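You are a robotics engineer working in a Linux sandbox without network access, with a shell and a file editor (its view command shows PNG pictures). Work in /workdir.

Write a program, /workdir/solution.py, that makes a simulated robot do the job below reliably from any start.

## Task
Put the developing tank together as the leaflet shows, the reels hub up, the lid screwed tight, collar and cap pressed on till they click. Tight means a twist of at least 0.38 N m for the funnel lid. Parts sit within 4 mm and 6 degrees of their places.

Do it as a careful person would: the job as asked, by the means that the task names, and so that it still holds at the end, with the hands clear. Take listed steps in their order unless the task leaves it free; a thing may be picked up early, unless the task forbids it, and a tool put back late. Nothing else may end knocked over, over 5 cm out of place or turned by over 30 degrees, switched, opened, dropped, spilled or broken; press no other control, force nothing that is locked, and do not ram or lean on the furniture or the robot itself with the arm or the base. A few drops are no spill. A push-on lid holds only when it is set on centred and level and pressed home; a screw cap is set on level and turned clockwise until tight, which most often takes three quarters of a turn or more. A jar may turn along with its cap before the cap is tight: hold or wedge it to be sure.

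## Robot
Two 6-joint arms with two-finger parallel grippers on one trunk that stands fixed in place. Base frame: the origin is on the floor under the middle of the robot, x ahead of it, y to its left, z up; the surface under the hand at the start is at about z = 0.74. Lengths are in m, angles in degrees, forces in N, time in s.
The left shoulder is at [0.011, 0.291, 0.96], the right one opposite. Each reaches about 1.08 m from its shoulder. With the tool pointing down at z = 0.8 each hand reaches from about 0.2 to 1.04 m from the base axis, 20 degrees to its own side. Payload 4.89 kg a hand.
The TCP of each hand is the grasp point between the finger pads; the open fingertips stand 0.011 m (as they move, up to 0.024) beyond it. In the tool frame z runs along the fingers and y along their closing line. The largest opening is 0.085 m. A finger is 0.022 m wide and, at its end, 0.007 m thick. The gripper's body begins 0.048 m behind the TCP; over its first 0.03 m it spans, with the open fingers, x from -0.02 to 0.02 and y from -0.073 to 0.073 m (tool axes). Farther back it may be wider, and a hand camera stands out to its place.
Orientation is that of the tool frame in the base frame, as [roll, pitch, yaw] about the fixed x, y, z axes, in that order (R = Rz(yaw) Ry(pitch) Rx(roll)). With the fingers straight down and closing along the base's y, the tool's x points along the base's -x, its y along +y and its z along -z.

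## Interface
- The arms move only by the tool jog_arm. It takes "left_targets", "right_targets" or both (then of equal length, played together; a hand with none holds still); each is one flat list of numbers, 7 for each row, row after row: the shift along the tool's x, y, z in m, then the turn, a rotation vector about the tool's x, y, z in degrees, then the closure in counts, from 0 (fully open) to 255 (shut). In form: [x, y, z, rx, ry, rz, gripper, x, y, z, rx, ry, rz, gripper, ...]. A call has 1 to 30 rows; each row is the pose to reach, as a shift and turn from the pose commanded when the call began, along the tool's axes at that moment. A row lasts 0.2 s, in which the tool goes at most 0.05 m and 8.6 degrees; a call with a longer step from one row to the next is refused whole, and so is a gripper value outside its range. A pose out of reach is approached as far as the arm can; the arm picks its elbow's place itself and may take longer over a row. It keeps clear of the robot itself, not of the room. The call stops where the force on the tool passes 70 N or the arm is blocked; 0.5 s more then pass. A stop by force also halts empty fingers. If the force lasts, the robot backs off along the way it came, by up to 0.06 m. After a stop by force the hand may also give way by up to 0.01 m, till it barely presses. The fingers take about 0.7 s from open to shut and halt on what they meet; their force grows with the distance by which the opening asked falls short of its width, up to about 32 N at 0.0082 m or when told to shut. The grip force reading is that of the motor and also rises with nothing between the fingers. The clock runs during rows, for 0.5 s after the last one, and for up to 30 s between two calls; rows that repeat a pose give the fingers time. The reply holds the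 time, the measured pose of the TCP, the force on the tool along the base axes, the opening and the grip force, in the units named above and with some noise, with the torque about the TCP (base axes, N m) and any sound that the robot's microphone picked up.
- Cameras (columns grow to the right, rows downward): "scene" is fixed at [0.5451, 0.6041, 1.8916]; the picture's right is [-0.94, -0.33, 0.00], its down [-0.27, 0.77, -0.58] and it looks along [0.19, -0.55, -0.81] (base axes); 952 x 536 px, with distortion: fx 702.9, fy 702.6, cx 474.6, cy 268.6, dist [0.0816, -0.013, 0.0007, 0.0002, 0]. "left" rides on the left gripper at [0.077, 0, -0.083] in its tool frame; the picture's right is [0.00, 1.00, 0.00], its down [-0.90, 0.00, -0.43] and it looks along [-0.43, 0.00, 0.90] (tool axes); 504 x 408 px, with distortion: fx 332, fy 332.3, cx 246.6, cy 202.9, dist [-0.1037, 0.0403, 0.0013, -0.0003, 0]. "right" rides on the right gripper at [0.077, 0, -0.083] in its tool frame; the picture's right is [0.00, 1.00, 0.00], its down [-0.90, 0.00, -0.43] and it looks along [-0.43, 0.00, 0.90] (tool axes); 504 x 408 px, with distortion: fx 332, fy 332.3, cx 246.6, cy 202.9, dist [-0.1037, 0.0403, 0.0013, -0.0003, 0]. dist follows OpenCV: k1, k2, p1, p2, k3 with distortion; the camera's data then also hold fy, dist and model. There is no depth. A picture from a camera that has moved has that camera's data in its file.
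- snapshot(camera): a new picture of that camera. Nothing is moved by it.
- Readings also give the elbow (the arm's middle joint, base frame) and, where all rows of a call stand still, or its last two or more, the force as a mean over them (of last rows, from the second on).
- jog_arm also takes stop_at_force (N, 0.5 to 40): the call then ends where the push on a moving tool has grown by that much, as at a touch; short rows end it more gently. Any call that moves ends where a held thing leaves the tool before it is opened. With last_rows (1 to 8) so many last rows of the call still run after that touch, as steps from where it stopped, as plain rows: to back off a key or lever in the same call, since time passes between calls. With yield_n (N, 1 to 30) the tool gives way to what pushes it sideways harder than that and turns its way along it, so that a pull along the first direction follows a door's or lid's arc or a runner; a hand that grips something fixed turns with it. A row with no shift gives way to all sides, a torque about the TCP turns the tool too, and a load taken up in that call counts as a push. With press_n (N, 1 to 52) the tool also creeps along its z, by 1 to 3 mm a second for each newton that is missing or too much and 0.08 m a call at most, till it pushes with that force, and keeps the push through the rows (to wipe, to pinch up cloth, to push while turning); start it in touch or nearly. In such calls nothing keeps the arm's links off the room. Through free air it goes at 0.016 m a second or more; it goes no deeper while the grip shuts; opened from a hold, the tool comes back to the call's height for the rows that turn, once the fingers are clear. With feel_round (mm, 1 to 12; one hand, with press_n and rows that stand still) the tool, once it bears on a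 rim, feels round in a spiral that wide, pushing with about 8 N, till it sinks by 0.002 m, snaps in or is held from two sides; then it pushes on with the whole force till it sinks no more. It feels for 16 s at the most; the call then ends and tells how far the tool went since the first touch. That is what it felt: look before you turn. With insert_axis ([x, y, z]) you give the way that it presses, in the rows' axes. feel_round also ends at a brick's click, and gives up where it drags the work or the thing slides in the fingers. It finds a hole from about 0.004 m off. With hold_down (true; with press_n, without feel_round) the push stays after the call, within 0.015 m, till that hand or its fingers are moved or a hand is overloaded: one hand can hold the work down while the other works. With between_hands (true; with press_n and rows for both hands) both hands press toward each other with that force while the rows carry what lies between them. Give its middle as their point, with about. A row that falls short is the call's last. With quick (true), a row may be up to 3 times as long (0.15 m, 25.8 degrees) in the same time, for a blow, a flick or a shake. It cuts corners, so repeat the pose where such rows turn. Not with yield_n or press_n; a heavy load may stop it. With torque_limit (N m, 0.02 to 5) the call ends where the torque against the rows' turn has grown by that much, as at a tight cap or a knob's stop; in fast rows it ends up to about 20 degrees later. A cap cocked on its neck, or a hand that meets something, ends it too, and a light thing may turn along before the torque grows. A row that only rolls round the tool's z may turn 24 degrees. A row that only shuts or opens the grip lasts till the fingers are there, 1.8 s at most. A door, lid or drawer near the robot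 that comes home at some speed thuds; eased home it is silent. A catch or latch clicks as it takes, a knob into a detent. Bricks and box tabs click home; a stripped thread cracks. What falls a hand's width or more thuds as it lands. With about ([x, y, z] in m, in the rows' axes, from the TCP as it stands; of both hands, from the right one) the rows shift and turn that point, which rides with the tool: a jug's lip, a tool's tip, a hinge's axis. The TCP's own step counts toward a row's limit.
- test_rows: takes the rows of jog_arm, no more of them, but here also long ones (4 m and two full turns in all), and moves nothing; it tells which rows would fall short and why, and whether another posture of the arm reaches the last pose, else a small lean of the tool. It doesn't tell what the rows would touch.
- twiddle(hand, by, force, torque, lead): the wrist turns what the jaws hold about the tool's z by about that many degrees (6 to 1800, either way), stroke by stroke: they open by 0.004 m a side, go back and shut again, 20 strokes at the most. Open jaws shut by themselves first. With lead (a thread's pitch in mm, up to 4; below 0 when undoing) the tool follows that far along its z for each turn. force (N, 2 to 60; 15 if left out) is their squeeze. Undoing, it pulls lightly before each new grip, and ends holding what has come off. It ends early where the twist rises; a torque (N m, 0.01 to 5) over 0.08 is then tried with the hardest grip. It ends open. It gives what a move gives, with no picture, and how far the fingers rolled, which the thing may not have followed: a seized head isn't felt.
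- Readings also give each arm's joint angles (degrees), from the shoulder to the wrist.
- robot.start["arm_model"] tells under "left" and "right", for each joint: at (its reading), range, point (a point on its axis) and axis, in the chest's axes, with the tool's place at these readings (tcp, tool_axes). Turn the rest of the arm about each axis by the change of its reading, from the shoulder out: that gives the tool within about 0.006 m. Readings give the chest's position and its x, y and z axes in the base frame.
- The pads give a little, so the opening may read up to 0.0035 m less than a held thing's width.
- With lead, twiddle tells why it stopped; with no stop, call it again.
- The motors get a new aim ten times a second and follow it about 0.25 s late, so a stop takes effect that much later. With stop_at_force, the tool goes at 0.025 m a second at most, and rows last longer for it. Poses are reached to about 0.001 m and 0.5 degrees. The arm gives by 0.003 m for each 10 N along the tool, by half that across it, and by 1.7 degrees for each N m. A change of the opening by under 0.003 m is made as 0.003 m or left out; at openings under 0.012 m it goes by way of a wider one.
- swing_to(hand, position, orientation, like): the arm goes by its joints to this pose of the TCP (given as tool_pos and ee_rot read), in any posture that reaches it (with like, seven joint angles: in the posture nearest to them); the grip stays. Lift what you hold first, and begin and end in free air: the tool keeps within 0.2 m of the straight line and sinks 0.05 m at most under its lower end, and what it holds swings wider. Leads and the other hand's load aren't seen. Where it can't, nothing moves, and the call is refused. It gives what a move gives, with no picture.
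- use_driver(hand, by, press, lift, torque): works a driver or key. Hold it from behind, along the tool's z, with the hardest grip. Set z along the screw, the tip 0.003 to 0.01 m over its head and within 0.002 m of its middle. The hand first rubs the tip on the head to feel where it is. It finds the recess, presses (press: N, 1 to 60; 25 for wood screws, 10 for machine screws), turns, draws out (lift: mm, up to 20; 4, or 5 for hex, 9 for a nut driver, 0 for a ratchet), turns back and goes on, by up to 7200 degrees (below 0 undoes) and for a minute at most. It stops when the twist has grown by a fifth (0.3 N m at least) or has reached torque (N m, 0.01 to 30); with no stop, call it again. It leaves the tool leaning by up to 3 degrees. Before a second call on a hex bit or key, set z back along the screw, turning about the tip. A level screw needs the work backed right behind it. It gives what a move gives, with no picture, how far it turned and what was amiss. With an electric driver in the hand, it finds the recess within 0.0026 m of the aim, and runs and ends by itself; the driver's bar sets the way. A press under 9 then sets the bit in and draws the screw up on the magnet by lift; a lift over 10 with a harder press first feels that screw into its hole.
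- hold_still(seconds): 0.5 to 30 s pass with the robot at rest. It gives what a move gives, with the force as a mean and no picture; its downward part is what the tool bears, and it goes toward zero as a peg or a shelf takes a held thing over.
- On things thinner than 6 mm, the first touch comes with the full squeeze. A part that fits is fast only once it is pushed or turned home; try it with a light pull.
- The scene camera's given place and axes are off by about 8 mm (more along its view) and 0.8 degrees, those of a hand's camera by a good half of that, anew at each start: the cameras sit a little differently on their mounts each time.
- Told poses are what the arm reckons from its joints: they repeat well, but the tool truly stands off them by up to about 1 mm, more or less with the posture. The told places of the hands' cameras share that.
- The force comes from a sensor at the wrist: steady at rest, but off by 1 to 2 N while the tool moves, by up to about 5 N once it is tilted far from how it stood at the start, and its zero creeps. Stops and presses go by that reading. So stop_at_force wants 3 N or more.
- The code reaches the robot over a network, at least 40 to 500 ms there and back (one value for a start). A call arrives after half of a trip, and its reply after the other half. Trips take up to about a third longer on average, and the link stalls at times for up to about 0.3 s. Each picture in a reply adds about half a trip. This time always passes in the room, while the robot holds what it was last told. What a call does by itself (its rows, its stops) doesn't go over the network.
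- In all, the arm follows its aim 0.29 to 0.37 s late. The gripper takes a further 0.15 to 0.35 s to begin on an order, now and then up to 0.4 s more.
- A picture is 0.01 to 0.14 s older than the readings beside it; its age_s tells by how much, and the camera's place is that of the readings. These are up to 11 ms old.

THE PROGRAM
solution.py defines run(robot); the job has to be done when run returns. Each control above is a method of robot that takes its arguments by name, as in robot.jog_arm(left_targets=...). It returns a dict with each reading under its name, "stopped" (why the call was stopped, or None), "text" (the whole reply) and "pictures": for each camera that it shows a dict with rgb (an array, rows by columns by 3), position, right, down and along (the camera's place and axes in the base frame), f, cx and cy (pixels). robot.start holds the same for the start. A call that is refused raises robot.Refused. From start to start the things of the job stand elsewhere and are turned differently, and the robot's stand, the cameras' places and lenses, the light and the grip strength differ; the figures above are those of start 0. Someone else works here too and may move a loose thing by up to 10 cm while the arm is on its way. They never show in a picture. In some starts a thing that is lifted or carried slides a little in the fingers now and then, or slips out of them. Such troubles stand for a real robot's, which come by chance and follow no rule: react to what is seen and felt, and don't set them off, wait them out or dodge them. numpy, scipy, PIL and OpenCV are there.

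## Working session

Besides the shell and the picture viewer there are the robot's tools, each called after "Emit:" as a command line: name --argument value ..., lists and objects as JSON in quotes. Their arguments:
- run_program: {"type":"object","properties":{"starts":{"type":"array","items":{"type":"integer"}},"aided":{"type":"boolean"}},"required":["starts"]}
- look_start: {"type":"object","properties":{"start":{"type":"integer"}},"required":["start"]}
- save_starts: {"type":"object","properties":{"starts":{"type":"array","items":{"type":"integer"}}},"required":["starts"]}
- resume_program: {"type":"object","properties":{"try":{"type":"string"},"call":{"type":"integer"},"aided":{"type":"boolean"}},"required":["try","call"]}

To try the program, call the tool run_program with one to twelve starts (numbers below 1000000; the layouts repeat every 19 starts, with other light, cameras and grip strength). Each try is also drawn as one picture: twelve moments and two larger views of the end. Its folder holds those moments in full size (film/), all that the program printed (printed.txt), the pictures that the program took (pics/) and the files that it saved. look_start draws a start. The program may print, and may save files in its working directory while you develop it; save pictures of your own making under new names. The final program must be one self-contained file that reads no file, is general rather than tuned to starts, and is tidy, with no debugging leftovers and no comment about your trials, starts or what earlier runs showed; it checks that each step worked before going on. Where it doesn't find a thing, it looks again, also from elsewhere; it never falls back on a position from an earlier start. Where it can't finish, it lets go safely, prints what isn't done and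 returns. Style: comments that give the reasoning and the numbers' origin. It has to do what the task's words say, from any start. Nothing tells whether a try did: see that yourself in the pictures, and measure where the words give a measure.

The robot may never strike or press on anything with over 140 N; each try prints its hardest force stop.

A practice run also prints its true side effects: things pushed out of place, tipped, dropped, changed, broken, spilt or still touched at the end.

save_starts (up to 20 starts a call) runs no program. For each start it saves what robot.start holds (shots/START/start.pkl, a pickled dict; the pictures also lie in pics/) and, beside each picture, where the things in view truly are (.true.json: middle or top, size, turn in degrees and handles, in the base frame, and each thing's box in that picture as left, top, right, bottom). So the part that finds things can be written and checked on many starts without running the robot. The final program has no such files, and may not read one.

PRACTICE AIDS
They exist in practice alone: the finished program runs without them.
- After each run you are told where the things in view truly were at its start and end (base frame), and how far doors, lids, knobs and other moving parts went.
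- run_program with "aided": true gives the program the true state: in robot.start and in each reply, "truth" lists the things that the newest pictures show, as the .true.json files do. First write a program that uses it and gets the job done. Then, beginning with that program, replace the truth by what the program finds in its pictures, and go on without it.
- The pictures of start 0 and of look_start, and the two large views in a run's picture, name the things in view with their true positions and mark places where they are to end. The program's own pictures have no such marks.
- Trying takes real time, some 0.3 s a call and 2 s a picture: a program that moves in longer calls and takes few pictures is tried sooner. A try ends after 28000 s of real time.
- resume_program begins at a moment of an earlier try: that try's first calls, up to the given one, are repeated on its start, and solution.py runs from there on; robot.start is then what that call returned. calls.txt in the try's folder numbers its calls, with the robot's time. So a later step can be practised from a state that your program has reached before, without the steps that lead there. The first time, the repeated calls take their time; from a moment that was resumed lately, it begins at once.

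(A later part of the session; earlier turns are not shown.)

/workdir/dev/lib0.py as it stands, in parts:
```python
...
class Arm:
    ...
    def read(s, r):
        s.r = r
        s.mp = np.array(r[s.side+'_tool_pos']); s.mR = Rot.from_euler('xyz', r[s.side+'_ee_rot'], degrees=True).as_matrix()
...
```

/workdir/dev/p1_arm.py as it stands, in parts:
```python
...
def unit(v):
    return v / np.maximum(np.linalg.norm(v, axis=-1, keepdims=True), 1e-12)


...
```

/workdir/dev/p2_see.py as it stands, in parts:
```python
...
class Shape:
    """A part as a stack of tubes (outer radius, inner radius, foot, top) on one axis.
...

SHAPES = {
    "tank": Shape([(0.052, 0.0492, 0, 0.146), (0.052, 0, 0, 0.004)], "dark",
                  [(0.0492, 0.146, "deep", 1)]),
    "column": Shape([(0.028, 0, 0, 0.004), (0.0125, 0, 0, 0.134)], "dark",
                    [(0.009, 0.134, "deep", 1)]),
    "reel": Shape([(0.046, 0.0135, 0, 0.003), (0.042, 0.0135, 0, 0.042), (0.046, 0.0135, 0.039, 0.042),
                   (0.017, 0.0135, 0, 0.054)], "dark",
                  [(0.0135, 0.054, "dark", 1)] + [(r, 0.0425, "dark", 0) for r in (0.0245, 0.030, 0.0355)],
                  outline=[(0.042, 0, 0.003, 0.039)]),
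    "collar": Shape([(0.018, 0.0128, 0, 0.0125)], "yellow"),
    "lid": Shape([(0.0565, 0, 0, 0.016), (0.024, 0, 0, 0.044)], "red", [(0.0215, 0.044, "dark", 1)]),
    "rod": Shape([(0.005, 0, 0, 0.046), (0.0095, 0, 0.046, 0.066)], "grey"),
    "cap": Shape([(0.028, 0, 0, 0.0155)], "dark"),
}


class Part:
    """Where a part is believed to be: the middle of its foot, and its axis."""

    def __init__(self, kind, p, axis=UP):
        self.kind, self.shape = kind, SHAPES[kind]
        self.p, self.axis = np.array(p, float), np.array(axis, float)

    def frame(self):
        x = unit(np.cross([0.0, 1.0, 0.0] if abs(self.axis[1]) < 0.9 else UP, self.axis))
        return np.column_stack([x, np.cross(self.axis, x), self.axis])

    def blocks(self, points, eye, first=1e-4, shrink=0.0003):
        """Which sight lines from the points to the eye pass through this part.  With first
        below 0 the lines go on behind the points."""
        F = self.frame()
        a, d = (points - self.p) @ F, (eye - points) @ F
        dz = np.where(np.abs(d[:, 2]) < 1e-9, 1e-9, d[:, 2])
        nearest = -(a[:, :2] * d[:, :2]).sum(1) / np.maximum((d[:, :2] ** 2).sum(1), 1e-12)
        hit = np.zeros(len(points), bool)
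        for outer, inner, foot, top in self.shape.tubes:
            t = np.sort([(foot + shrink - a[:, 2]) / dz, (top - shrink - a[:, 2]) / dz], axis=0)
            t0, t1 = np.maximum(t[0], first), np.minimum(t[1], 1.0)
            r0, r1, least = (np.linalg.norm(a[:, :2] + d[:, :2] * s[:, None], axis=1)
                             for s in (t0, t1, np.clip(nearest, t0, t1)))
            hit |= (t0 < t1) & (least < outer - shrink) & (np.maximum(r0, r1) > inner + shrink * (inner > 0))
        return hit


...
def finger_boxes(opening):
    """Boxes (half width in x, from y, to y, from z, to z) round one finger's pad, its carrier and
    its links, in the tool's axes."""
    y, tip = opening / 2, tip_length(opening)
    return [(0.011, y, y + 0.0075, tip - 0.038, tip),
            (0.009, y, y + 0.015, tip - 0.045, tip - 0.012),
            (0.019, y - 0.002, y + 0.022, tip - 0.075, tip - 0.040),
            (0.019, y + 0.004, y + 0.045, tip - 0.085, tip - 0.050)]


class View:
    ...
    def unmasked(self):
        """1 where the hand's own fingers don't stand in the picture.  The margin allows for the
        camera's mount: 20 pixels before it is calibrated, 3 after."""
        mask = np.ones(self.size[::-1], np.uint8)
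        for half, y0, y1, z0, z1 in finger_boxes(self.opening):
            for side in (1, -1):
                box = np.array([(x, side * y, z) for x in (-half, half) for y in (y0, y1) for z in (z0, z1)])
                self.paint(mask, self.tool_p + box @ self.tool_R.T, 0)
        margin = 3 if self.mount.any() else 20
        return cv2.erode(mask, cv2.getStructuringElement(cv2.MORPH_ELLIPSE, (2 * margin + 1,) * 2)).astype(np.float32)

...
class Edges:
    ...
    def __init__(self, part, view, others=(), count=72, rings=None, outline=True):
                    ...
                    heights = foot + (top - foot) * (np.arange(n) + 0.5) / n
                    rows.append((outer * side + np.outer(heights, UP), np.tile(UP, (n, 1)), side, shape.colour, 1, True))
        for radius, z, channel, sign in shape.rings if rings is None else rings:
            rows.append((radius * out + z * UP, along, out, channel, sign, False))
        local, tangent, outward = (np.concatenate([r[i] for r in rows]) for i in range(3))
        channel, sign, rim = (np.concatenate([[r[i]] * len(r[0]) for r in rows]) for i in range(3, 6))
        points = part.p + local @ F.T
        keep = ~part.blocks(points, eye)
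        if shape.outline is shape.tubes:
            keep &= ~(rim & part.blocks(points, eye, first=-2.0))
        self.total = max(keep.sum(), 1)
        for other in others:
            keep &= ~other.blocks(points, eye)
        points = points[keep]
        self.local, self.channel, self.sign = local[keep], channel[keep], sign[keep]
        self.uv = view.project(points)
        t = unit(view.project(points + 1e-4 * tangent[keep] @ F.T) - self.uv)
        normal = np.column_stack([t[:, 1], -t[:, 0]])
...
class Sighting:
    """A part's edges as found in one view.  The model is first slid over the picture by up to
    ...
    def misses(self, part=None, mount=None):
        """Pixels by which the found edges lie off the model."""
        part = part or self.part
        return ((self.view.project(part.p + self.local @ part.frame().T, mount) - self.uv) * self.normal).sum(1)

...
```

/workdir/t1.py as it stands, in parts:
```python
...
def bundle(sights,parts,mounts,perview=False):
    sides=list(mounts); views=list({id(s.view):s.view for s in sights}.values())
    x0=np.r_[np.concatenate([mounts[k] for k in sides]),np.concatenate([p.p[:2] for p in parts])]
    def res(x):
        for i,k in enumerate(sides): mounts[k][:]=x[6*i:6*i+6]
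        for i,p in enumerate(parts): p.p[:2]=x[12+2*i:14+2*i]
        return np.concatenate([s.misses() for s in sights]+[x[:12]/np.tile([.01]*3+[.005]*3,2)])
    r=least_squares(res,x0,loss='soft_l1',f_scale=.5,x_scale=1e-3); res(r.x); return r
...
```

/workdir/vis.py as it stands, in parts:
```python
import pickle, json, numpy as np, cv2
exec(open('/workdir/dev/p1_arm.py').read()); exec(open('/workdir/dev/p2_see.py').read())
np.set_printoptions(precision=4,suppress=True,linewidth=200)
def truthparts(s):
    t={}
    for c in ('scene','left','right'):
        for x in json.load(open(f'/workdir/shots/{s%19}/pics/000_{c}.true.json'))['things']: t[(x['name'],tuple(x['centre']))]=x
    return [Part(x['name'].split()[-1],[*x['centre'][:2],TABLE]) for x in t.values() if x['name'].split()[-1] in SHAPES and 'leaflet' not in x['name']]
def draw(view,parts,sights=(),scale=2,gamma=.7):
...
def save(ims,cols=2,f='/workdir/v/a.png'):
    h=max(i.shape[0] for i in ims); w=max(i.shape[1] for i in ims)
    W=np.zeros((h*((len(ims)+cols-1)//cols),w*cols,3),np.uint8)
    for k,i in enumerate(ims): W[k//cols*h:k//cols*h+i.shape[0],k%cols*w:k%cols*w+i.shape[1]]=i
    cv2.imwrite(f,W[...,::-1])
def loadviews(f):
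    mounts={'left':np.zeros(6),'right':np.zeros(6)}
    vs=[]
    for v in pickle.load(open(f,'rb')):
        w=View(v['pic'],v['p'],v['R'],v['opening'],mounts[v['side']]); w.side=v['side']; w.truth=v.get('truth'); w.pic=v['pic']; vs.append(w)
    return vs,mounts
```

View /workdir/v/a.png

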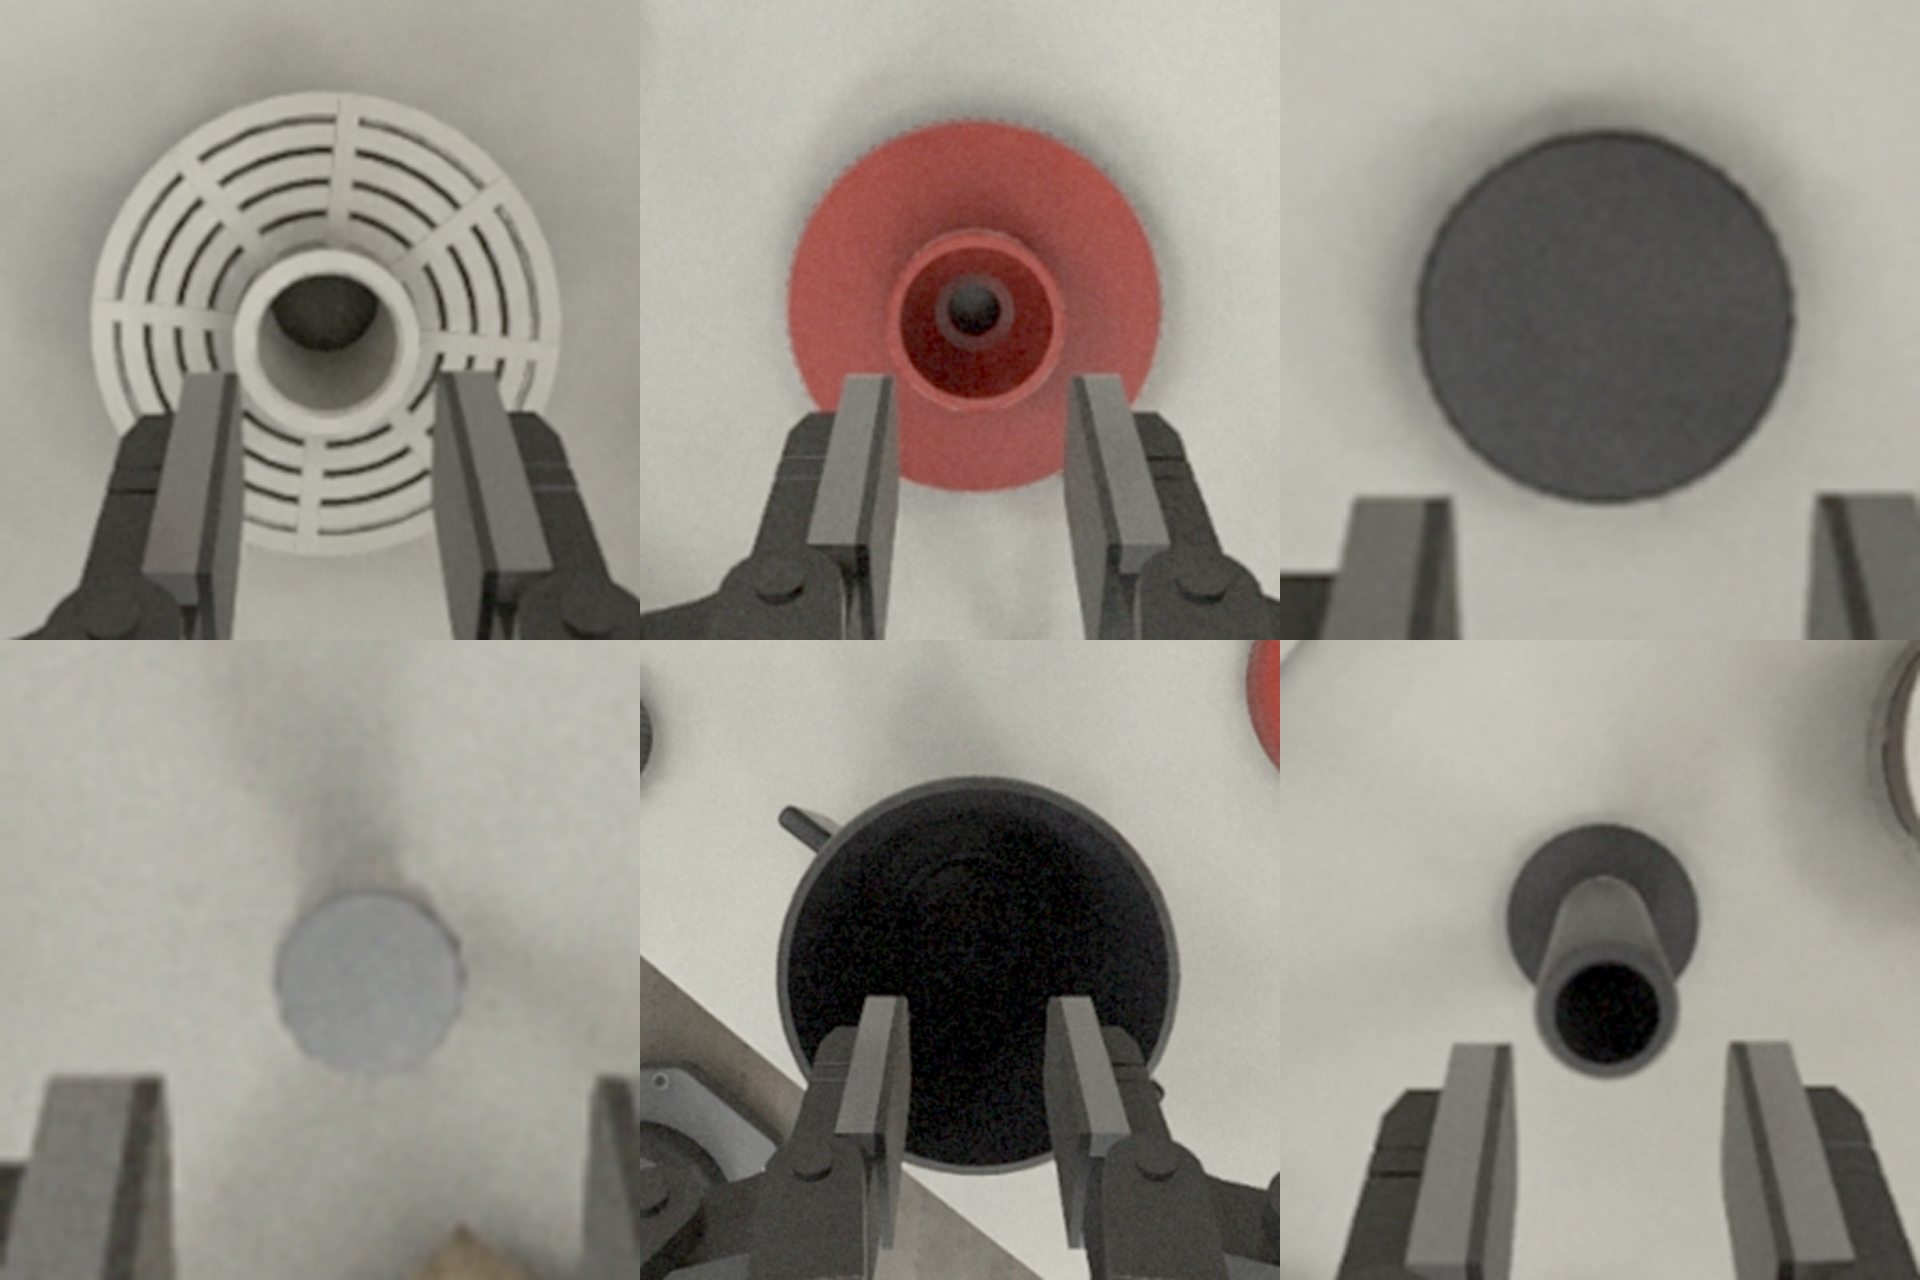

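```bash
cd /workdir; cat > t3.py <<'E'
from vis import *
from t1 import bundle
from scipy.sparse import lil_matrix
SHAPES['reel'].rings=[(0.0135, 0.054, "dark", 1)] + [(r, 0.0415, "dark", 0) for r in (0.0235, 0.0293, 0.0352,.041)]
vs,mounts=loadviews('runs/012_start8/views.pkl')
parts=truthparts(8); T=np.array([p.p for p in parts])
for slide in (14,5,0,0):
    S=[Sighting(p,v,[o for o in parts if o is not p],slide=slide,window=2.5) for v in vs for p in parts]
    S=[x for x in S if x.shown>.4 and x.share>.5]
    r=bundle(S,parts,mounts)
    for v in vs: v.free=v.unmasked()
    print(len(S),'mad',np.median(np.abs(r.fun)).round(3),[np.r_[np.degrees(m[:3]),m[3:]*1e3].round(2) for m in mounts.values()])
    print('    ',((np.array([p.p for p in parts])-T)[:,:2]*1e3).round(1).tolist())
# free dims
feats={}
for s in S:
    rad=np.hypot(s.local[:,0],s.local[:,1]).round(5); z=s.local[:,2].round(5)
    zs=set(np.r_[s.part.shape.outline[:,2],s.part.shape.outline[:,3],[x[1] for x in s.part.shape.rings]].round(5))
    s.f=np.array([feats.setdefault((s.part.kind,a,b if b in zs else -1-int(b>s.part.shape.height/2)),len(feats)) for a,b in zip(rad,z)]); s.l0=s.local.copy()
n=len(feats); sides=list(mounts)
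x0=np.r_[np.concatenate([mounts[k] for k in sides]),np.concatenate([p.p[:2] for p in parts]),np.zeros(2*n)]
def res(x):
    for i,k in enumerate(sides): mounts[k][:]=x[6*i:6*i+6]
    for i,p in enumerate(parts): p.p[:2]=x[12+2*i:14+2*i]
    d=x[-2*n:].reshape(n,2)
    for s in S:
        s.local=s.l0.copy(); s.local[:,:2]+=unit(s.l0[:,:2])*d[s.f,:1]; s.local[:,2]+=d[s.f,1]
    return np.concatenate([s.misses() for s in S]+[x[:12]/np.tile([.01]*3+[.005]*3,2),d.ravel()/.001])
r=least_squares(res,x0,loss='soft_l1',f_scale=.3,x_scale=1e-3,max_nfev=25); res(r.x)
print('mad',np.median(np.abs(r.fun)).round(3),[np.r_[np.degrees(m[:3]),m[3:]*1e3].round(2) for m in mounts.values()])
print('    ',((np.array([p.p for p in parts])-T)[:,:2]*1e3).round(1).tolist())
allf=np.concatenate([s.f for s in S]); allr=np.concatenate([s.misses() for s in S]); d=r.x[-2*n:].reshape(n,2)
for k,i in sorted(feats.items()): print(k[0],float(k[1]),float(k[2]),(allf==i).sum(),'->',round(k[1]+d[i,0],4),round(k[2]+d[i,1],4),'mad',np.median(np.abs(allr[allf==i])).round(2))
pickle.dump((mounts,[(p.kind,p.p) for p in parts]),open('v/cal8.pkl','wb'))
save([draw(vs[i],parts,S) for i in (1,12,16,20,23,25)],3)
E
time python3 t3.py
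```

```text
63 mad 0.675 [array([-0.3 ,  0.2 ,  0.3 , -2.19, -0.84,  1.83]), array([ 0.21, -0.26,  0.08, -2.84,  3.21, -1.14])]
     [[1.3, 0.6], [0.7, 0.9], [0.1, 0.5], [0.7, 0.6], [-0.1, -0.4], [0.8, 0.5], [0.2, -0.0], [0.6, 0.4]]
70 mad 0.701 [array([-0.3 ,  0.24,  0.27, -2.34, -0.86,  1.95]), array([ 0.29, -0.28,  0.03, -2.71,  3.68, -1.61])]
     [[1.3, 0.5], [0.7, 1.0], [0.0, 0.5], [0.8, 0.5], [-0.1, -0.3], [0.6, 0.6], [0.5, 0.3], [0.6, 0.5]]
72 mad 0.705 [array([-0.31,  0.25,  0.27, -2.35, -0.92,  2.11]), array([ 0.31, -0.27,  0.04, -2.76,  3.8 , -1.61])]
     [[1.4, 0.4], [0.7, 1.1], [0.0, 0.4], [0.8, 0.6], [-0.1, -0.3], [0.7, 0.7], [0.6, 0.1], [0.6, 0.5]]
72 mad 0.688 [array([-0.33,  0.25,  0.27, -2.34, -1.  ,  2.19]), array([ 0.31, -0.26,  0.04, -2.82,  3.83, -1.56])]
     [[1.5, 0.4], [0.8, 1.1], [0.0, 0.4], [0.8, 0.6], [-0.1, -0.3], [0.7, 0.8], [0.6, 0.1], [0.6, 0.5]]
mad 0.29 [array([-0.4 ,  0.28,  0.28, -2.49, -1.48,  3.71]), array([ 0.26, -0.34,  0.  , -2.44,  3.38, -0.16])]
     [[1.2, 0.4], [0.7, 0.9], [0.2, 0.3], [0.9, 0.6], [0.0, -0.2], [1.0, 0.7], [0.0, 0.4], [0.9, 0.4]]
cap 0.028 -2.0 11 -> 0.0281 -2.0 mad 0.29
cap 0.028 -1.0 27 -> 0.028 -1.0 mad 0.32
cap 0.028 0.0 289 -> 0.0278 -0.0007 mad 0.24
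cap 0.028 0.0155 344 -> 0.0281 0.0126 mad 0.22
collar 0.0128 0.0 190 -> 0.0135 0.0008 mad 0.61
collar 0.0128 0.0125 288 -> 0.0132 0.0122 mad 0.22
collar 0.018 -2.0 32 -> 0.0189 -2.0 mad 0.34
collar 0.018 -1.0 38 -> 0.0187 -1.0 mad 0.33
collar 0.018 0.0 375 -> 0.0185 -0.0001 mad 0.37
collar 0.018 0.0125 404 -> 0.0189 0.0121 mad 0.19
column 0.009 0.134 194 -> 0.0085 0.1344 mad 0.22
column 0.0125 -2.0 30 -> 0.0124 -2.0 mad 0.24
column 0.0125 -1.0 18 -> 0.0122 -1.0 mad 0.47
column 0.0125 0.134 117 -> 0.0121 0.1311 mad 0.15
column 0.028 -1.0 8 -> 0.0278 -1.0 mad 0.2
column 0.028 0.0 140 -> 0.0278 0.0013 mad 0.2
column 0.028 0.004 169 -> 0.0278 0.0039 mad 0.3
lid 0.0215 0.044 556 -> 0.0204 0.0438 mad 0.26
lid 0.024 0.044 25 -> 0.0239 0.0436 mad 0.21
lid 0.0565 -1.0 21 -> 0.0561 -1.0 mad 0.44
lid 0.0565 0.0 270 -> 0.0563 -0.0001 mad 0.18
lid 0.0565 0.016 316 -> 0.0555 0.0159 mad 0.31
reel 0.0135 0.054 1089 -> 0.0131 0.0529 mad 0.26
reel 0.042 -1.0 9 -> 0.0402 -1.0 mad 0.78
reel 0.042 0.003 262 -> 0.0423 0.0037 mad 0.4
rod 0.005 -2.0 37 -> 0.0057 -2.0 mad 0.31
rod 0.005 -1.0 297 -> 0.0054 -1.0 mad 0.33
rod 0.005 0.0 326 -> 0.0051 0.0011 mad 0.33
rod 0.0095 -2.0 181 -> 0.0096 -2.0 mad 0.27
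rod 0.0095 0.046 272 -> 0.0093 0.0445 mad 0.36
rod 0.0095 0.066 345 -> 0.0097 0.0643 mad 0.26
tank 0.0492 0.146 455 -> 0.0482 0.1474 mad 0.73
tank 0.052 -2.0 41 -> 0.0519 -2.0 mad 0.37
tank 0.052 -1.0 68 -> 0.0512 -1.0 mad 0.75
tank 0.052 0.0 116 -> 0.0509 0.0005 mad 0.47
tank 0.052 0.004 37 -> 0.0507 0.004 mad 1.31
tank 0.052 0.146 415 -> 0.0518 0.1433 mad 0.33
real	0m30.243s
user	0m32.914s
sys	0m1.131s
```

View /workdir/v/a.png

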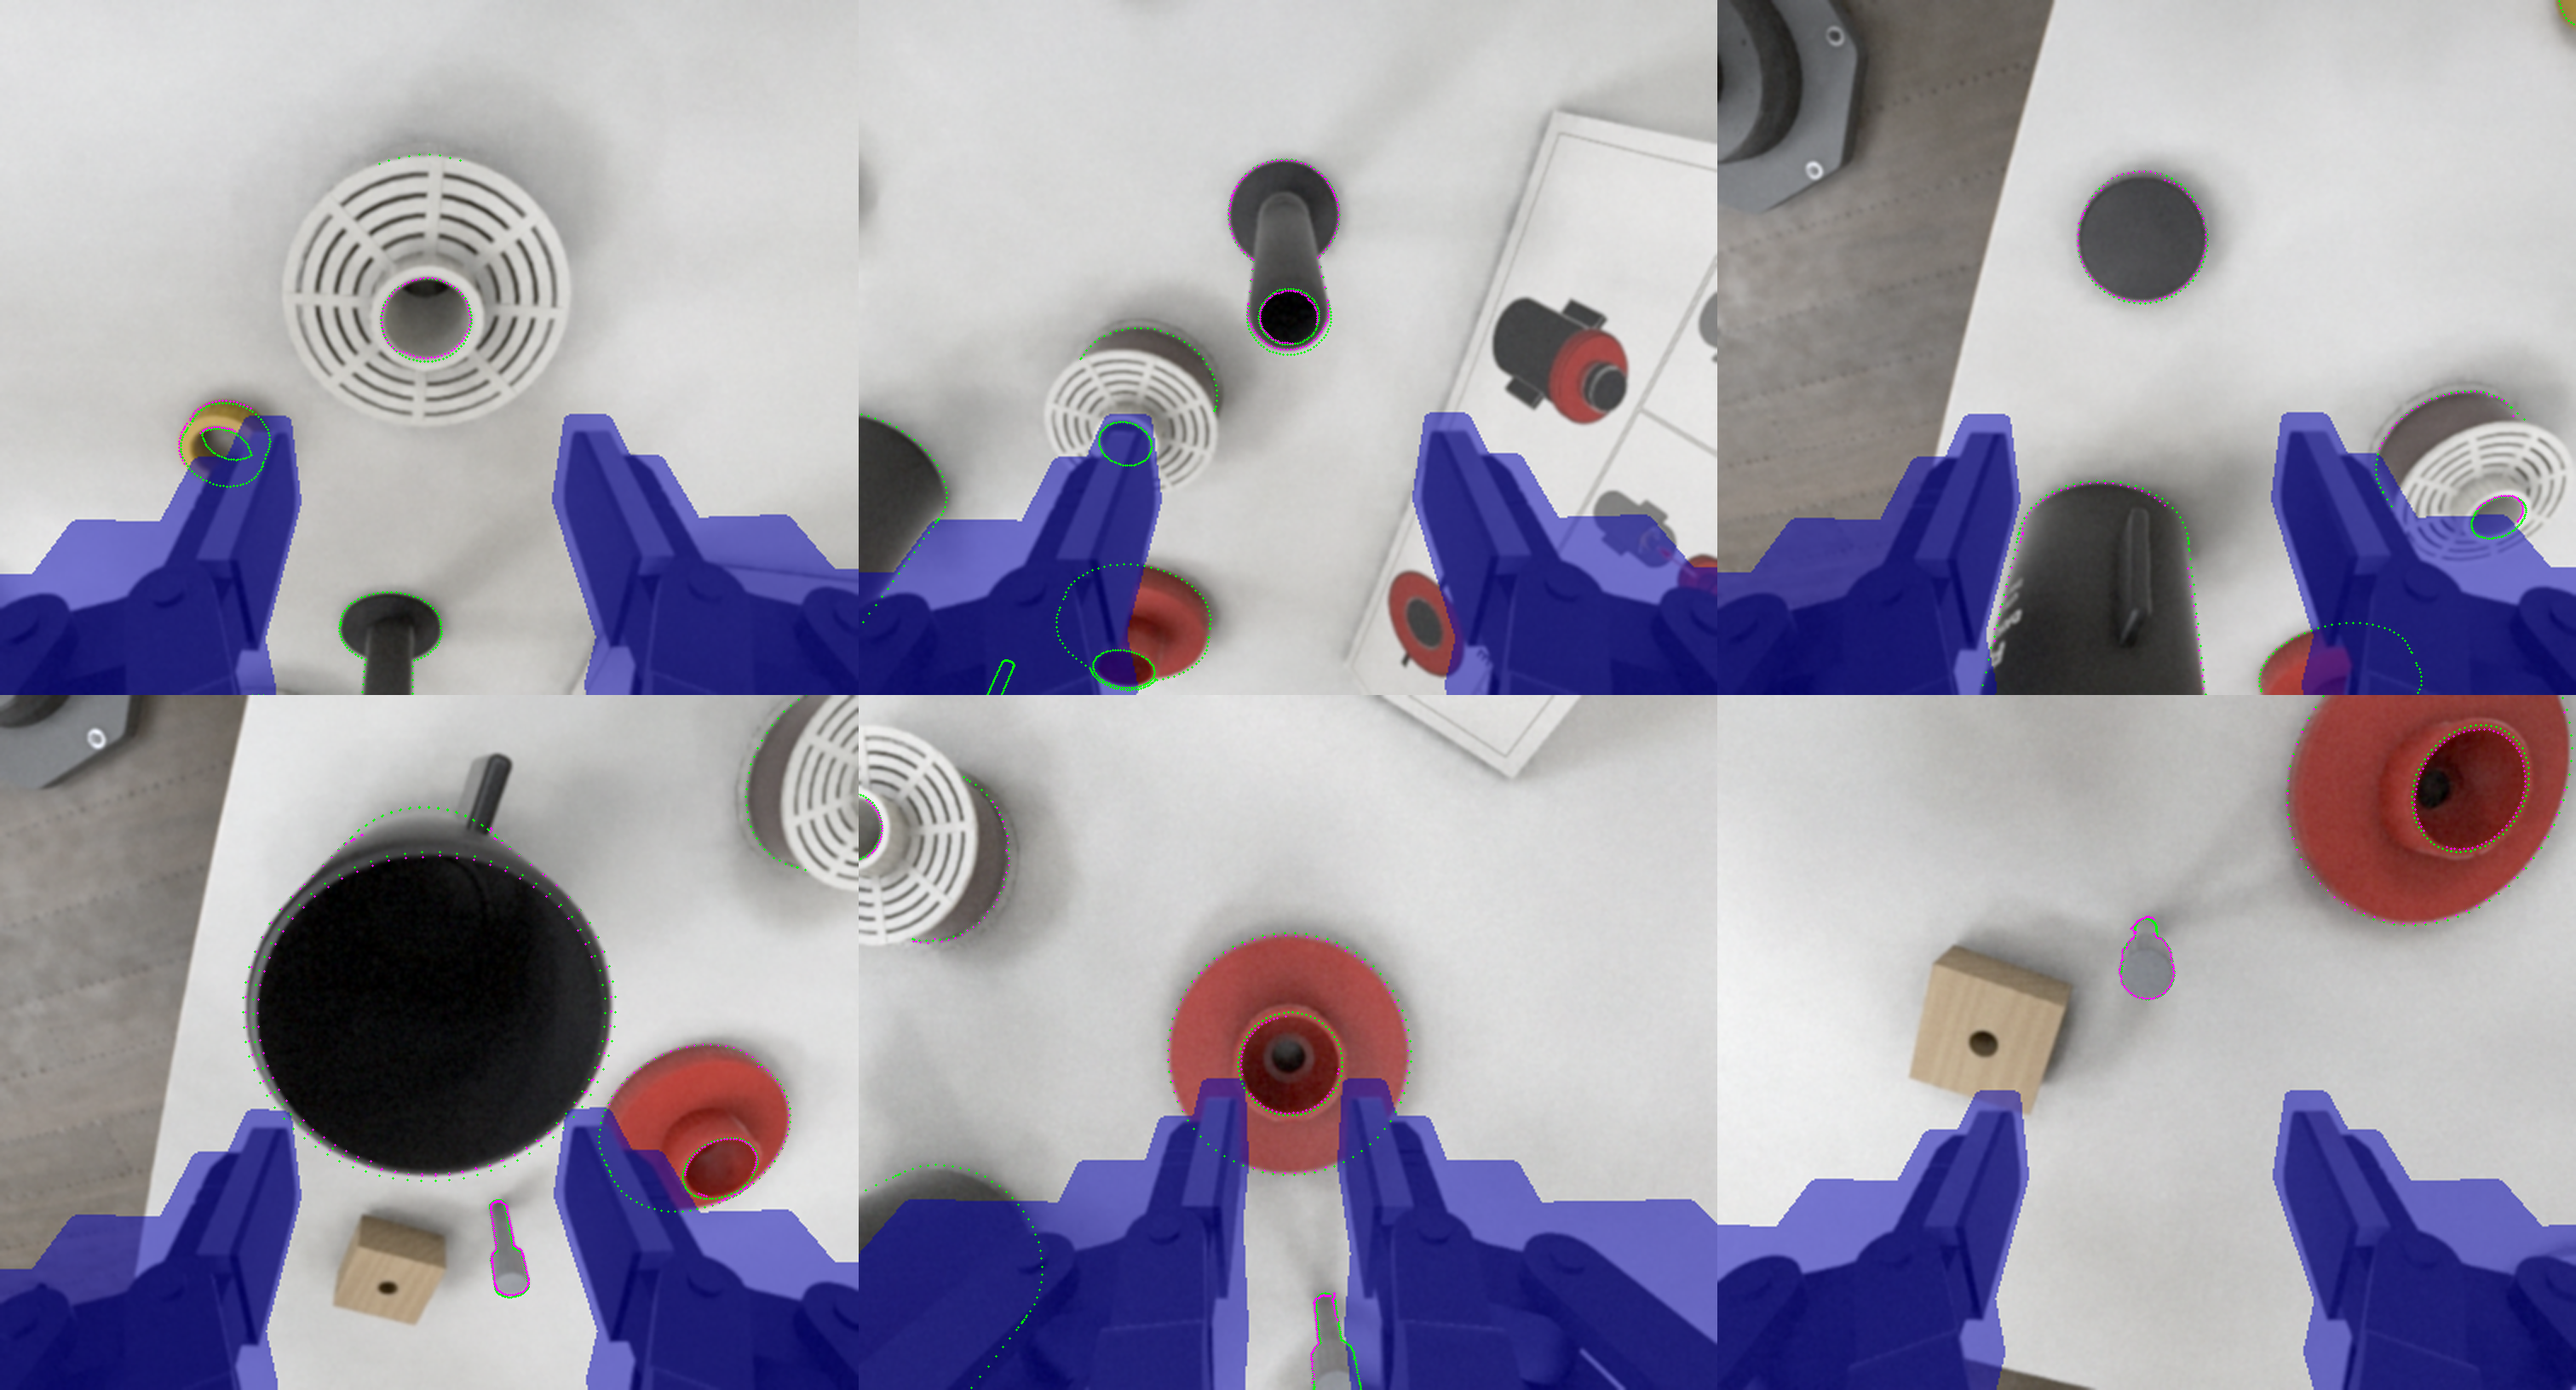

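```bash
cd /workdir; python3 - <<'E'
s=open('dev/p2_see.py').read()
i=s.index('SHAPES = {'); j=s.index('class Part:')
s=s[:i]+'''SHAPES = {
    "tank": Shape([(0.0518, 0.049, 0, 0.1435), (0.0518, 0, 0, 0.004)], "dark", [(0.0485, 0.146, "deep", 1)],
                  outline=[(0.0518, 0, 0.06, 0.1435)]),
    "column": Shape([(0.0278, 0, 0.001, 0.004), (0.0123, 0, 0, 0.1315)], "dark", [(0.0085, 0.134, "deep", 1)]),
    "reel": Shape([(0.046, 0.013, 0, 0.003), (0.042, 0.013, 0, 0.04), (0.046, 0.013, 0.038, 0.041),
                   (0.017, 0.013, 0, 0.053)], "dark",
                  [(0.0131, 0.053, "dark", 1)] + [(r, 0.0412, "dark", 0) for r in (0.0235, 0.0293, 0.0352, 0.041)],
                  outline=[(0.0422, 0, 0.0035, 0.038)]),
    "collar": Shape([(0.0187, 0.0133, 0, 0.0121)], "yellow"),
    "lid": Shape([(0.056, 0, 0, 0.0155), (0.024, 0, 0, 0.0436)], "red", [(0.0204, 0.044, "dark", 1)]),
    "rod": Shape([(0.0053, 0, 0, 0.045), (0.0096, 0, 0.045, 0.0645)], "grey"),
    "cap": Shape([(0.028, 0, 0, 0.0128)], "dark"),
}


'''+s[j:]
s=s.replace('''        if shape.outline is shape.tubes:
            keep &= ~(rim & part.blocks(points, eye, first=-2.0))''','''        if part.kind != "reel":     # only a reel's film stands out against the part itself
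            keep &= ~(rim & part.blocks(points, eye, first=-2.0))''')
s=s.replace('''            (0.009, y, y + 0.015, tip - 0.045, tip - 0.012),
            (0.019, y - 0.002, y + 0.022, tip - 0.075, tip - 0.040),
            (0.019, y + 0.004, y + 0.045, tip - 0.085, tip - 0.050)]''','''            (0.007, y, y + 0.014, tip - 0.045, tip - 0.008),
            (0.014, y - 0.002, y + 0.02, tip - 0.075, tip - 0.040),
            (0.014, y + 0.004, y + 0.04, tip - 0.085, tip - 0.048)]''').replace("margin = 3 if","margin = 5 if").replace("calibrated, 3 after","calibrated, 5 after")
open('dev/p2_see.py','w').write(s)
s=open('t3.py').read()
s=s.replace('''SHAPES['reel'].rings=[(0.0135, 0.054, "dark", 1)] + [(r, 0.0415, "dark", 0) for r in (0.0235, 0.0293, 0.0352,.041)]\n''','').replace("(1,12,16,20,23,25)],3)","(1,5,14,20)],2)")
open('t3.py','w').write(s)
E
python3 t3.py
```

```text
66 mad 0.371 [array([-0.43,  0.32,  0.28, -2.63, -1.67,  3.41]), array([ 0.2 , -0.31,  0.06, -2.56,  2.98, -0.22])]
     [[1.1, 0.4], [0.6, 0.9], [0.3, 0.4], [1.1, 0.6], [0.1, -0.4], [0.9, 0.6], [-0.2, 0.3], [0.9, 0.4]]
74 mad 0.374 [array([-0.43,  0.34,  0.29, -2.69, -1.67,  3.48]), array([ 0.2 , -0.32,  0.04, -2.48,  2.99, -0.29])]
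     [[1.2, 0.4], [0.7, 0.9], [0.3, 0.4], [1.1, 0.6], [0.0, -0.3], [0.9, 0.7], [-0.1, 0.4], [0.9, 0.4]]
74 mad 0.371 [array([-0.43,  0.34,  0.29, -2.69, -1.68,  3.48]), array([ 0.2 , -0.33,  0.04, -2.46,  2.98, -0.28])]
     [[1.2, 0.4], [0.7, 0.9], [0.3, 0.4], [1.1, 0.6], [0.1, -0.3], [0.9, 0.7], [-0.1, 0.4], [0.9, 0.4]]
74 mad 0.372 [array([-0.43,  0.34,  0.29, -2.69, -1.68,  3.48]), array([ 0.2 , -0.33,  0.04, -2.46,  2.98, -0.28])]
     [[1.2, 0.4], [0.7, 0.9], [0.3, 0.4], [1.1, 0.6], [0.1, -0.3], [0.9, 0.7], [-0.1, 0.4], [0.9, 0.4]]
mad 0.261 [array([-0.48,  0.34,  0.27, -2.71, -1.75,  3.64]), array([ 0.19, -0.35,  0.02, -2.34,  3.02, -0.34])]
     [[1.1, 0.4], [0.7, 0.9], [0.3, 0.4], [1.1, 0.6], [0.0, -0.2], [1.0, 0.7], [-0.0, 0.4], [0.9, 0.4]]
cap 0.028 -2.0 9 -> 0.0281 -2.0 mad 0.08
cap 0.028 -1.0 21 -> 0.028 -1.0 mad 0.24
cap 0.028 0.0 289 -> 0.0278 -0.0005 mad 0.27
cap 0.028 0.0128 348 -> 0.0281 0.0127 mad 0.2
collar 0.0133 0.0 208 -> 0.0136 0.0014 mad 0.67
collar 0.0133 0.0121 291 -> 0.0132 0.0126 mad 0.26
collar 0.0187 -2.0 23 -> 0.0188 -2.0 mad 0.36
collar 0.0187 -1.0 36 -> 0.0187 -1.0 mad 0.32
collar 0.0187 0.0 365 -> 0.0185 0.0003 mad 0.39
collar 0.0187 0.0121 427 -> 0.0188 0.0124 mad 0.19
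column 0.0085 0.134 193 -> 0.0085 0.1341 mad 0.19
column 0.0123 -2.0 29 -> 0.0124 -2.0 mad 0.16
column 0.0123 -1.0 18 -> 0.0122 -1.0 mad 0.3
column 0.0123 0.1315 129 -> 0.0122 0.1309 mad 0.19
column 0.0278 -1.0 8 -> 0.0277 -1.0 mad 0.1
column 0.0278 0.001 151 -> 0.0277 0.0014 mad 0.17
column 0.0278 0.004 178 -> 0.0278 0.0042 mad 0.23
lid 0.0204 0.044 573 -> 0.0203 0.0439 mad 0.28
lid 0.024 0.0436 33 -> 0.0243 0.0437 mad 0.21
lid 0.056 -1.0 21 -> 0.0561 -1.0 mad 0.41
lid 0.056 0.0 278 -> 0.0563 0.0001 mad 0.19
lid 0.056 0.0155 334 -> 0.0555 0.016 mad 0.32
reel 0.0131 0.053 1165 -> 0.013 0.0529 mad 0.25
reel 0.0235 0.0412 998 -> 0.023 0.0416 mad 0.27
reel 0.0293 0.0412 1064 -> 0.029 0.0414 mad 0.21
reel 0.0352 0.0412 1103 -> 0.035 0.0414 mad 0.2
reel 0.041 0.0412 1130 -> 0.041 0.0416 mad 0.24
reel 0.0422 -1.0 7 -> 0.0403 -1.0 mad 0.8
reel 0.0422 0.0035 332 -> 0.0425 0.0042 mad 0.31
rod 0.0053 -2.0 35 -> 0.0058 -2.0 mad 0.36
rod 0.0053 -1.0 278 -> 0.0054 -1.0 mad 0.34
rod 0.0053 0.0 328 -> 0.0054 0.0017 mad 0.38
rod 0.0096 -2.0 174 -> 0.0096 -2.0 mad 0.38
rod 0.0096 0.045 267 -> 0.0094 0.0449 mad 0.41
rod 0.0096 0.0645 356 -> 0.0096 0.0645 mad 0.3
tank 0.0485 0.146 472 -> 0.0481 0.1473 mad 0.73
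tank 0.0518 -2.0 36 -> 0.0519 -2.0 mad 0.37
tank 0.0518 -1.0 6 -> 0.0516 -1.0 mad 0.29
tank 0.0518 0.06 29 -> 0.0517 0.0601 mad 0.44
tank 0.0518 0.1435 426 -> 0.0519 0.1432 mad 0.34
```

View /workdir/v/a.png

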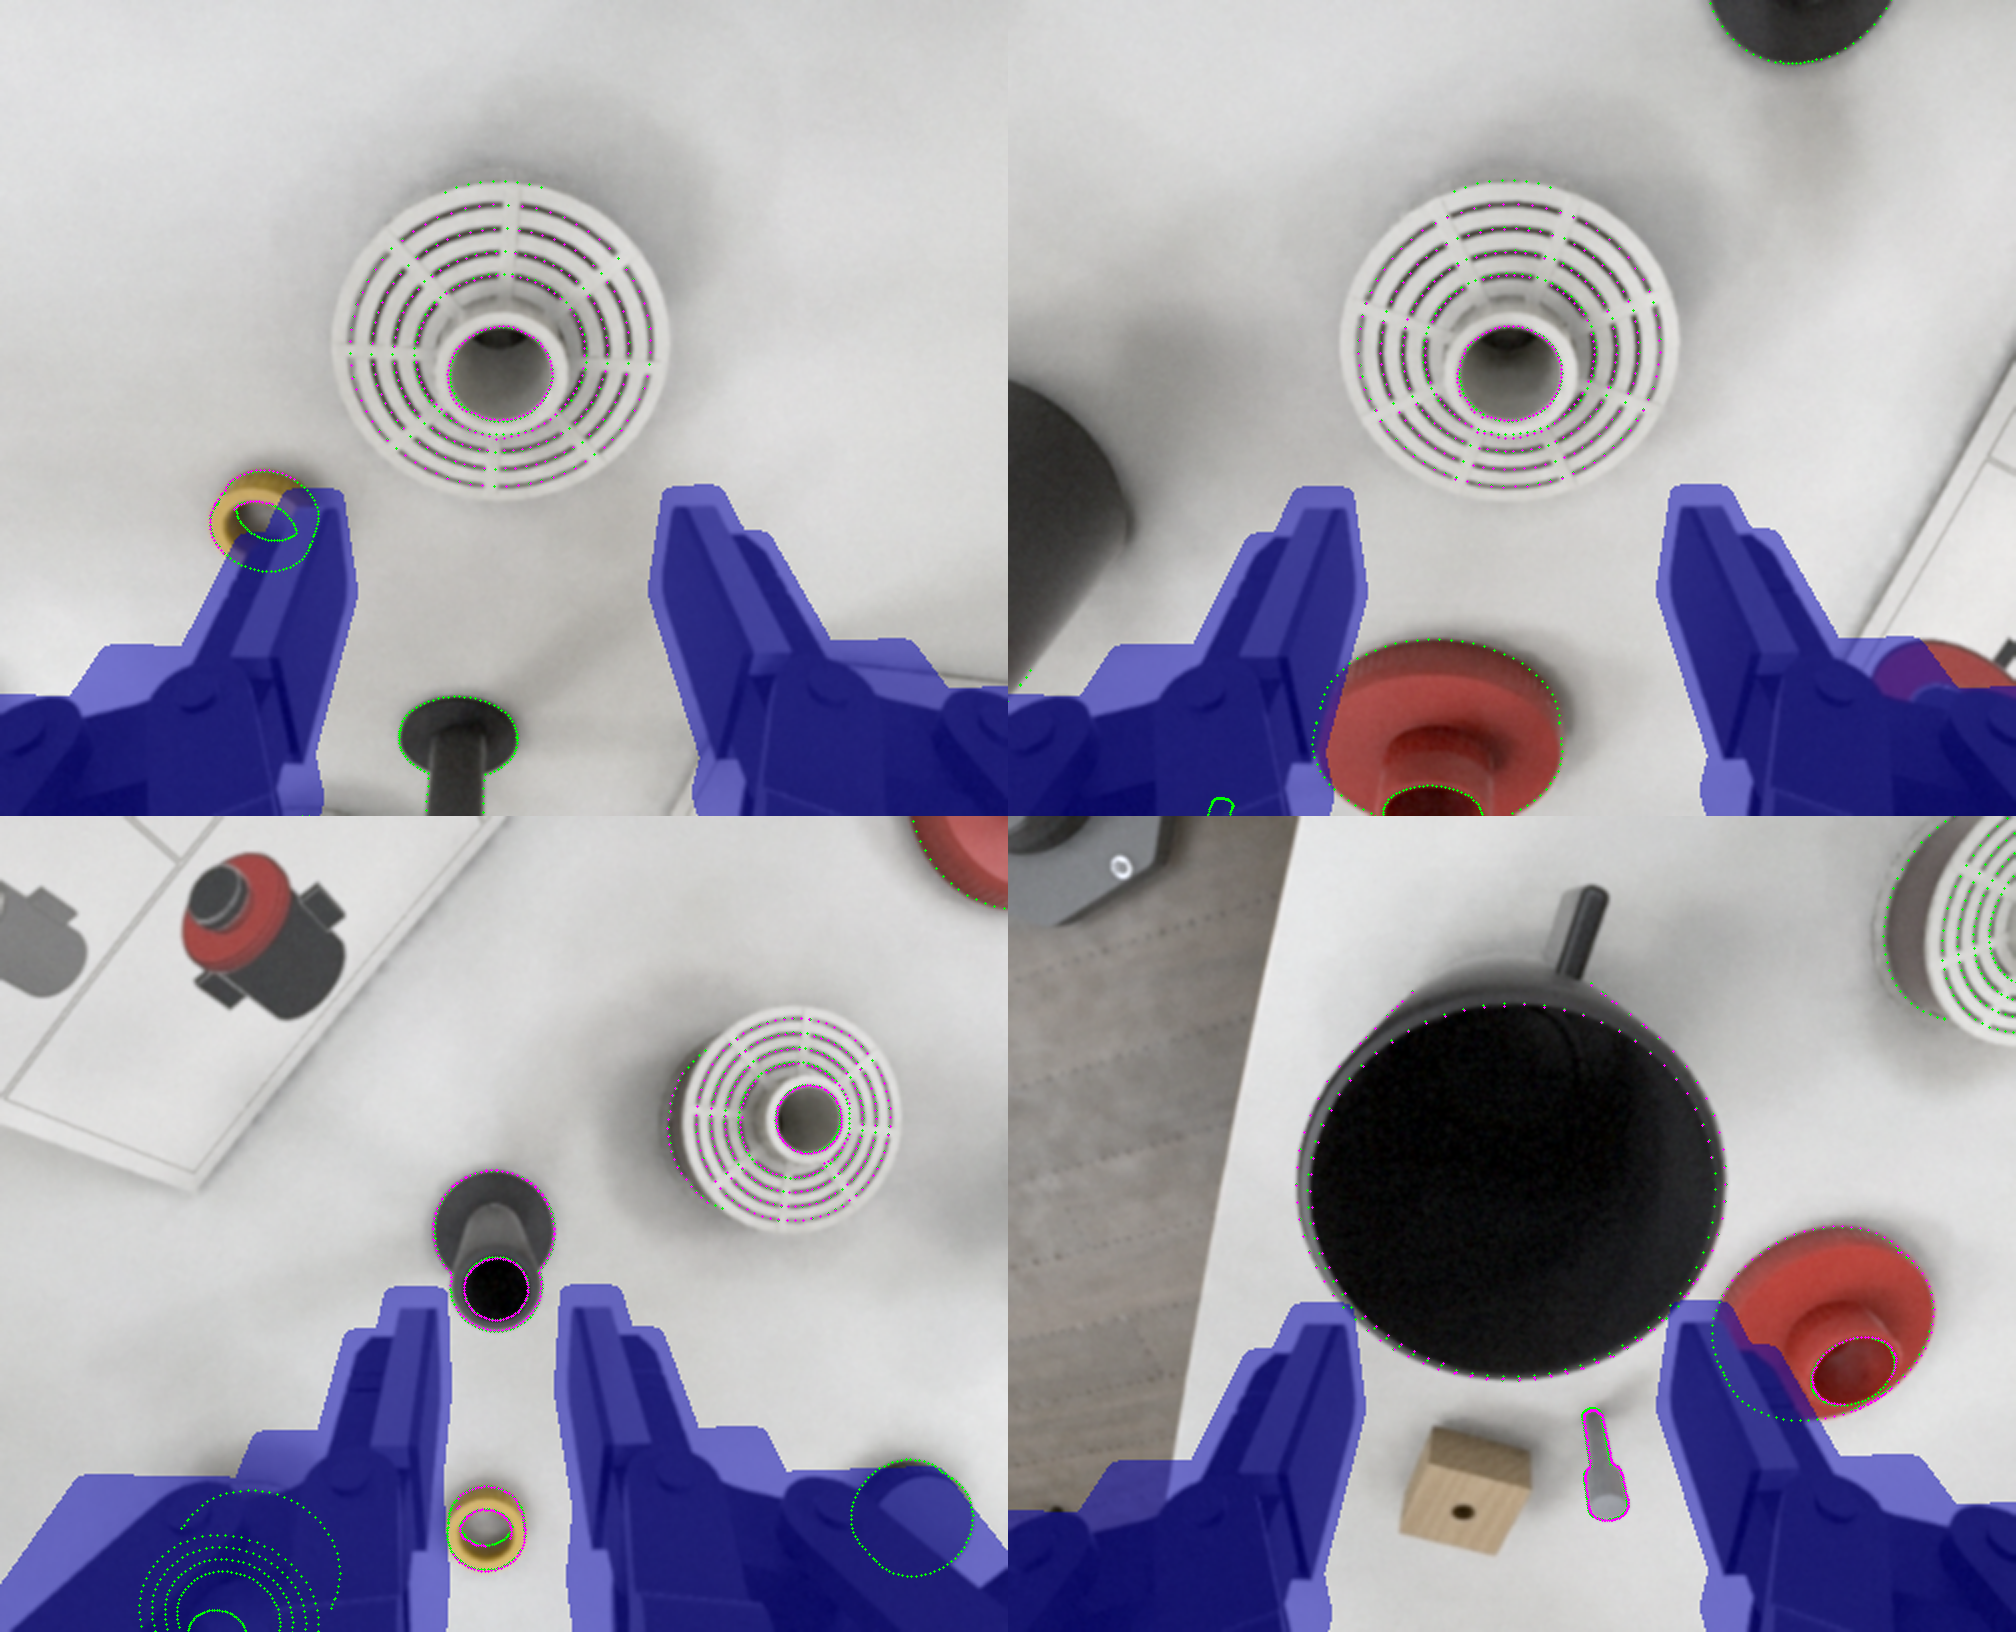

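```bash
cd /workdir; ls -l --time-style=full-iso runs/011_start*/views.pkl runs/011_start0/solution.py | awk '{print $7,$9}'; python3 - <<'E'
s=open('dev/p2_see.py').read()
i=s.index('SHAPES = {'); j=s.index('class Part:')
s=s[:i]+'''# The sizes are those of the edges as the cameras see them, so below any chamfer.  The tank's
# glossy wall mirrors the table near its foot, where its outline is therefore left out.
SHAPES = {
    "tank": Shape([(0.0519, 0.049, 0, 0.1433), (0.0519, 0, 0, 0.004)], "dark",
                  outline=[(0.0519, 0, 0.06, 0.1433)]),
    "column": Shape([(0.0278, 0, 0.001, 0.004), (0.0123, 0, 0, 0.131)], "dark", [(0.0085, 0.134, "deep", 1)]),
    "reel": Shape([(0.046, 0.013, 0, 0.003), (0.042, 0.013, 0, 0.04), (0.046, 0.013, 0.038, 0.0414),
                   (0.017, 0.013, 0, 0.053)], "slits",
                  [(0.013, 0.053, "dark", 1)] + [(r, 0.0415, "dark", 0) for r in (0.023, 0.029, 0.035, 0.041)],
                  outline=[]),
    "collar": Shape([(0.0187, 0.0133, 0, 0.0124)], "yellow"),
    "lid": Shape([(0.0563, 0, 0, 0.0145), (0.024, 0, 0, 0.0437)], "red", [(0.0203, 0.044, "dark", 1)]),
    "rod": Shape([(0.0054, 0, 0.001, 0.045), (0.0096, 0, 0.045, 0.0645)], "grey"),
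    "cap": Shape([(0.028, 0, 0, 0.0127)], "dark"),
}


'''+s[j:]
s=s.replace('''        if part.kind != "reel":     # only a reel's film stands out against the part itself
            keep &= ~(rim & part.blocks(points, eye, first=-2.0))''','''        keep &= ~(rim & part.blocks(points, eye, first=-2.0))''')
open('dev/p2_see.py','w').write(s)
E
cat > t4.py <<'E'
from vis import *
import glob
ims=[]
for s in (0,4,12,15,17,18):
    vs,m=loadviews(f'runs/011_start{s}/views.pkl')
    for v in (vs[2],vs[7]):
        r,g,b=np.moveaxis(v.rgb,2,0)
        ims.append((np.clip(v.rgb*.8,0,1)*255).astype(np.uint8))
save(ims,4)
E
python3 t4.py
```

```text
09:41:28.339106600 runs/011_start0/solution.py
09:42:33.555353165 runs/011_start0/views.pkl
09:42:05.411354429 runs/011_start12/views.pkl
09:42:04.787354457 runs/011_start15/views.pkl
09:42:03.431354518 runs/011_start17/views.pkl
09:42:38.767352931 runs/011_start18/views.pkl
09:42:05.627354419 runs/011_start4/views.pkl
```

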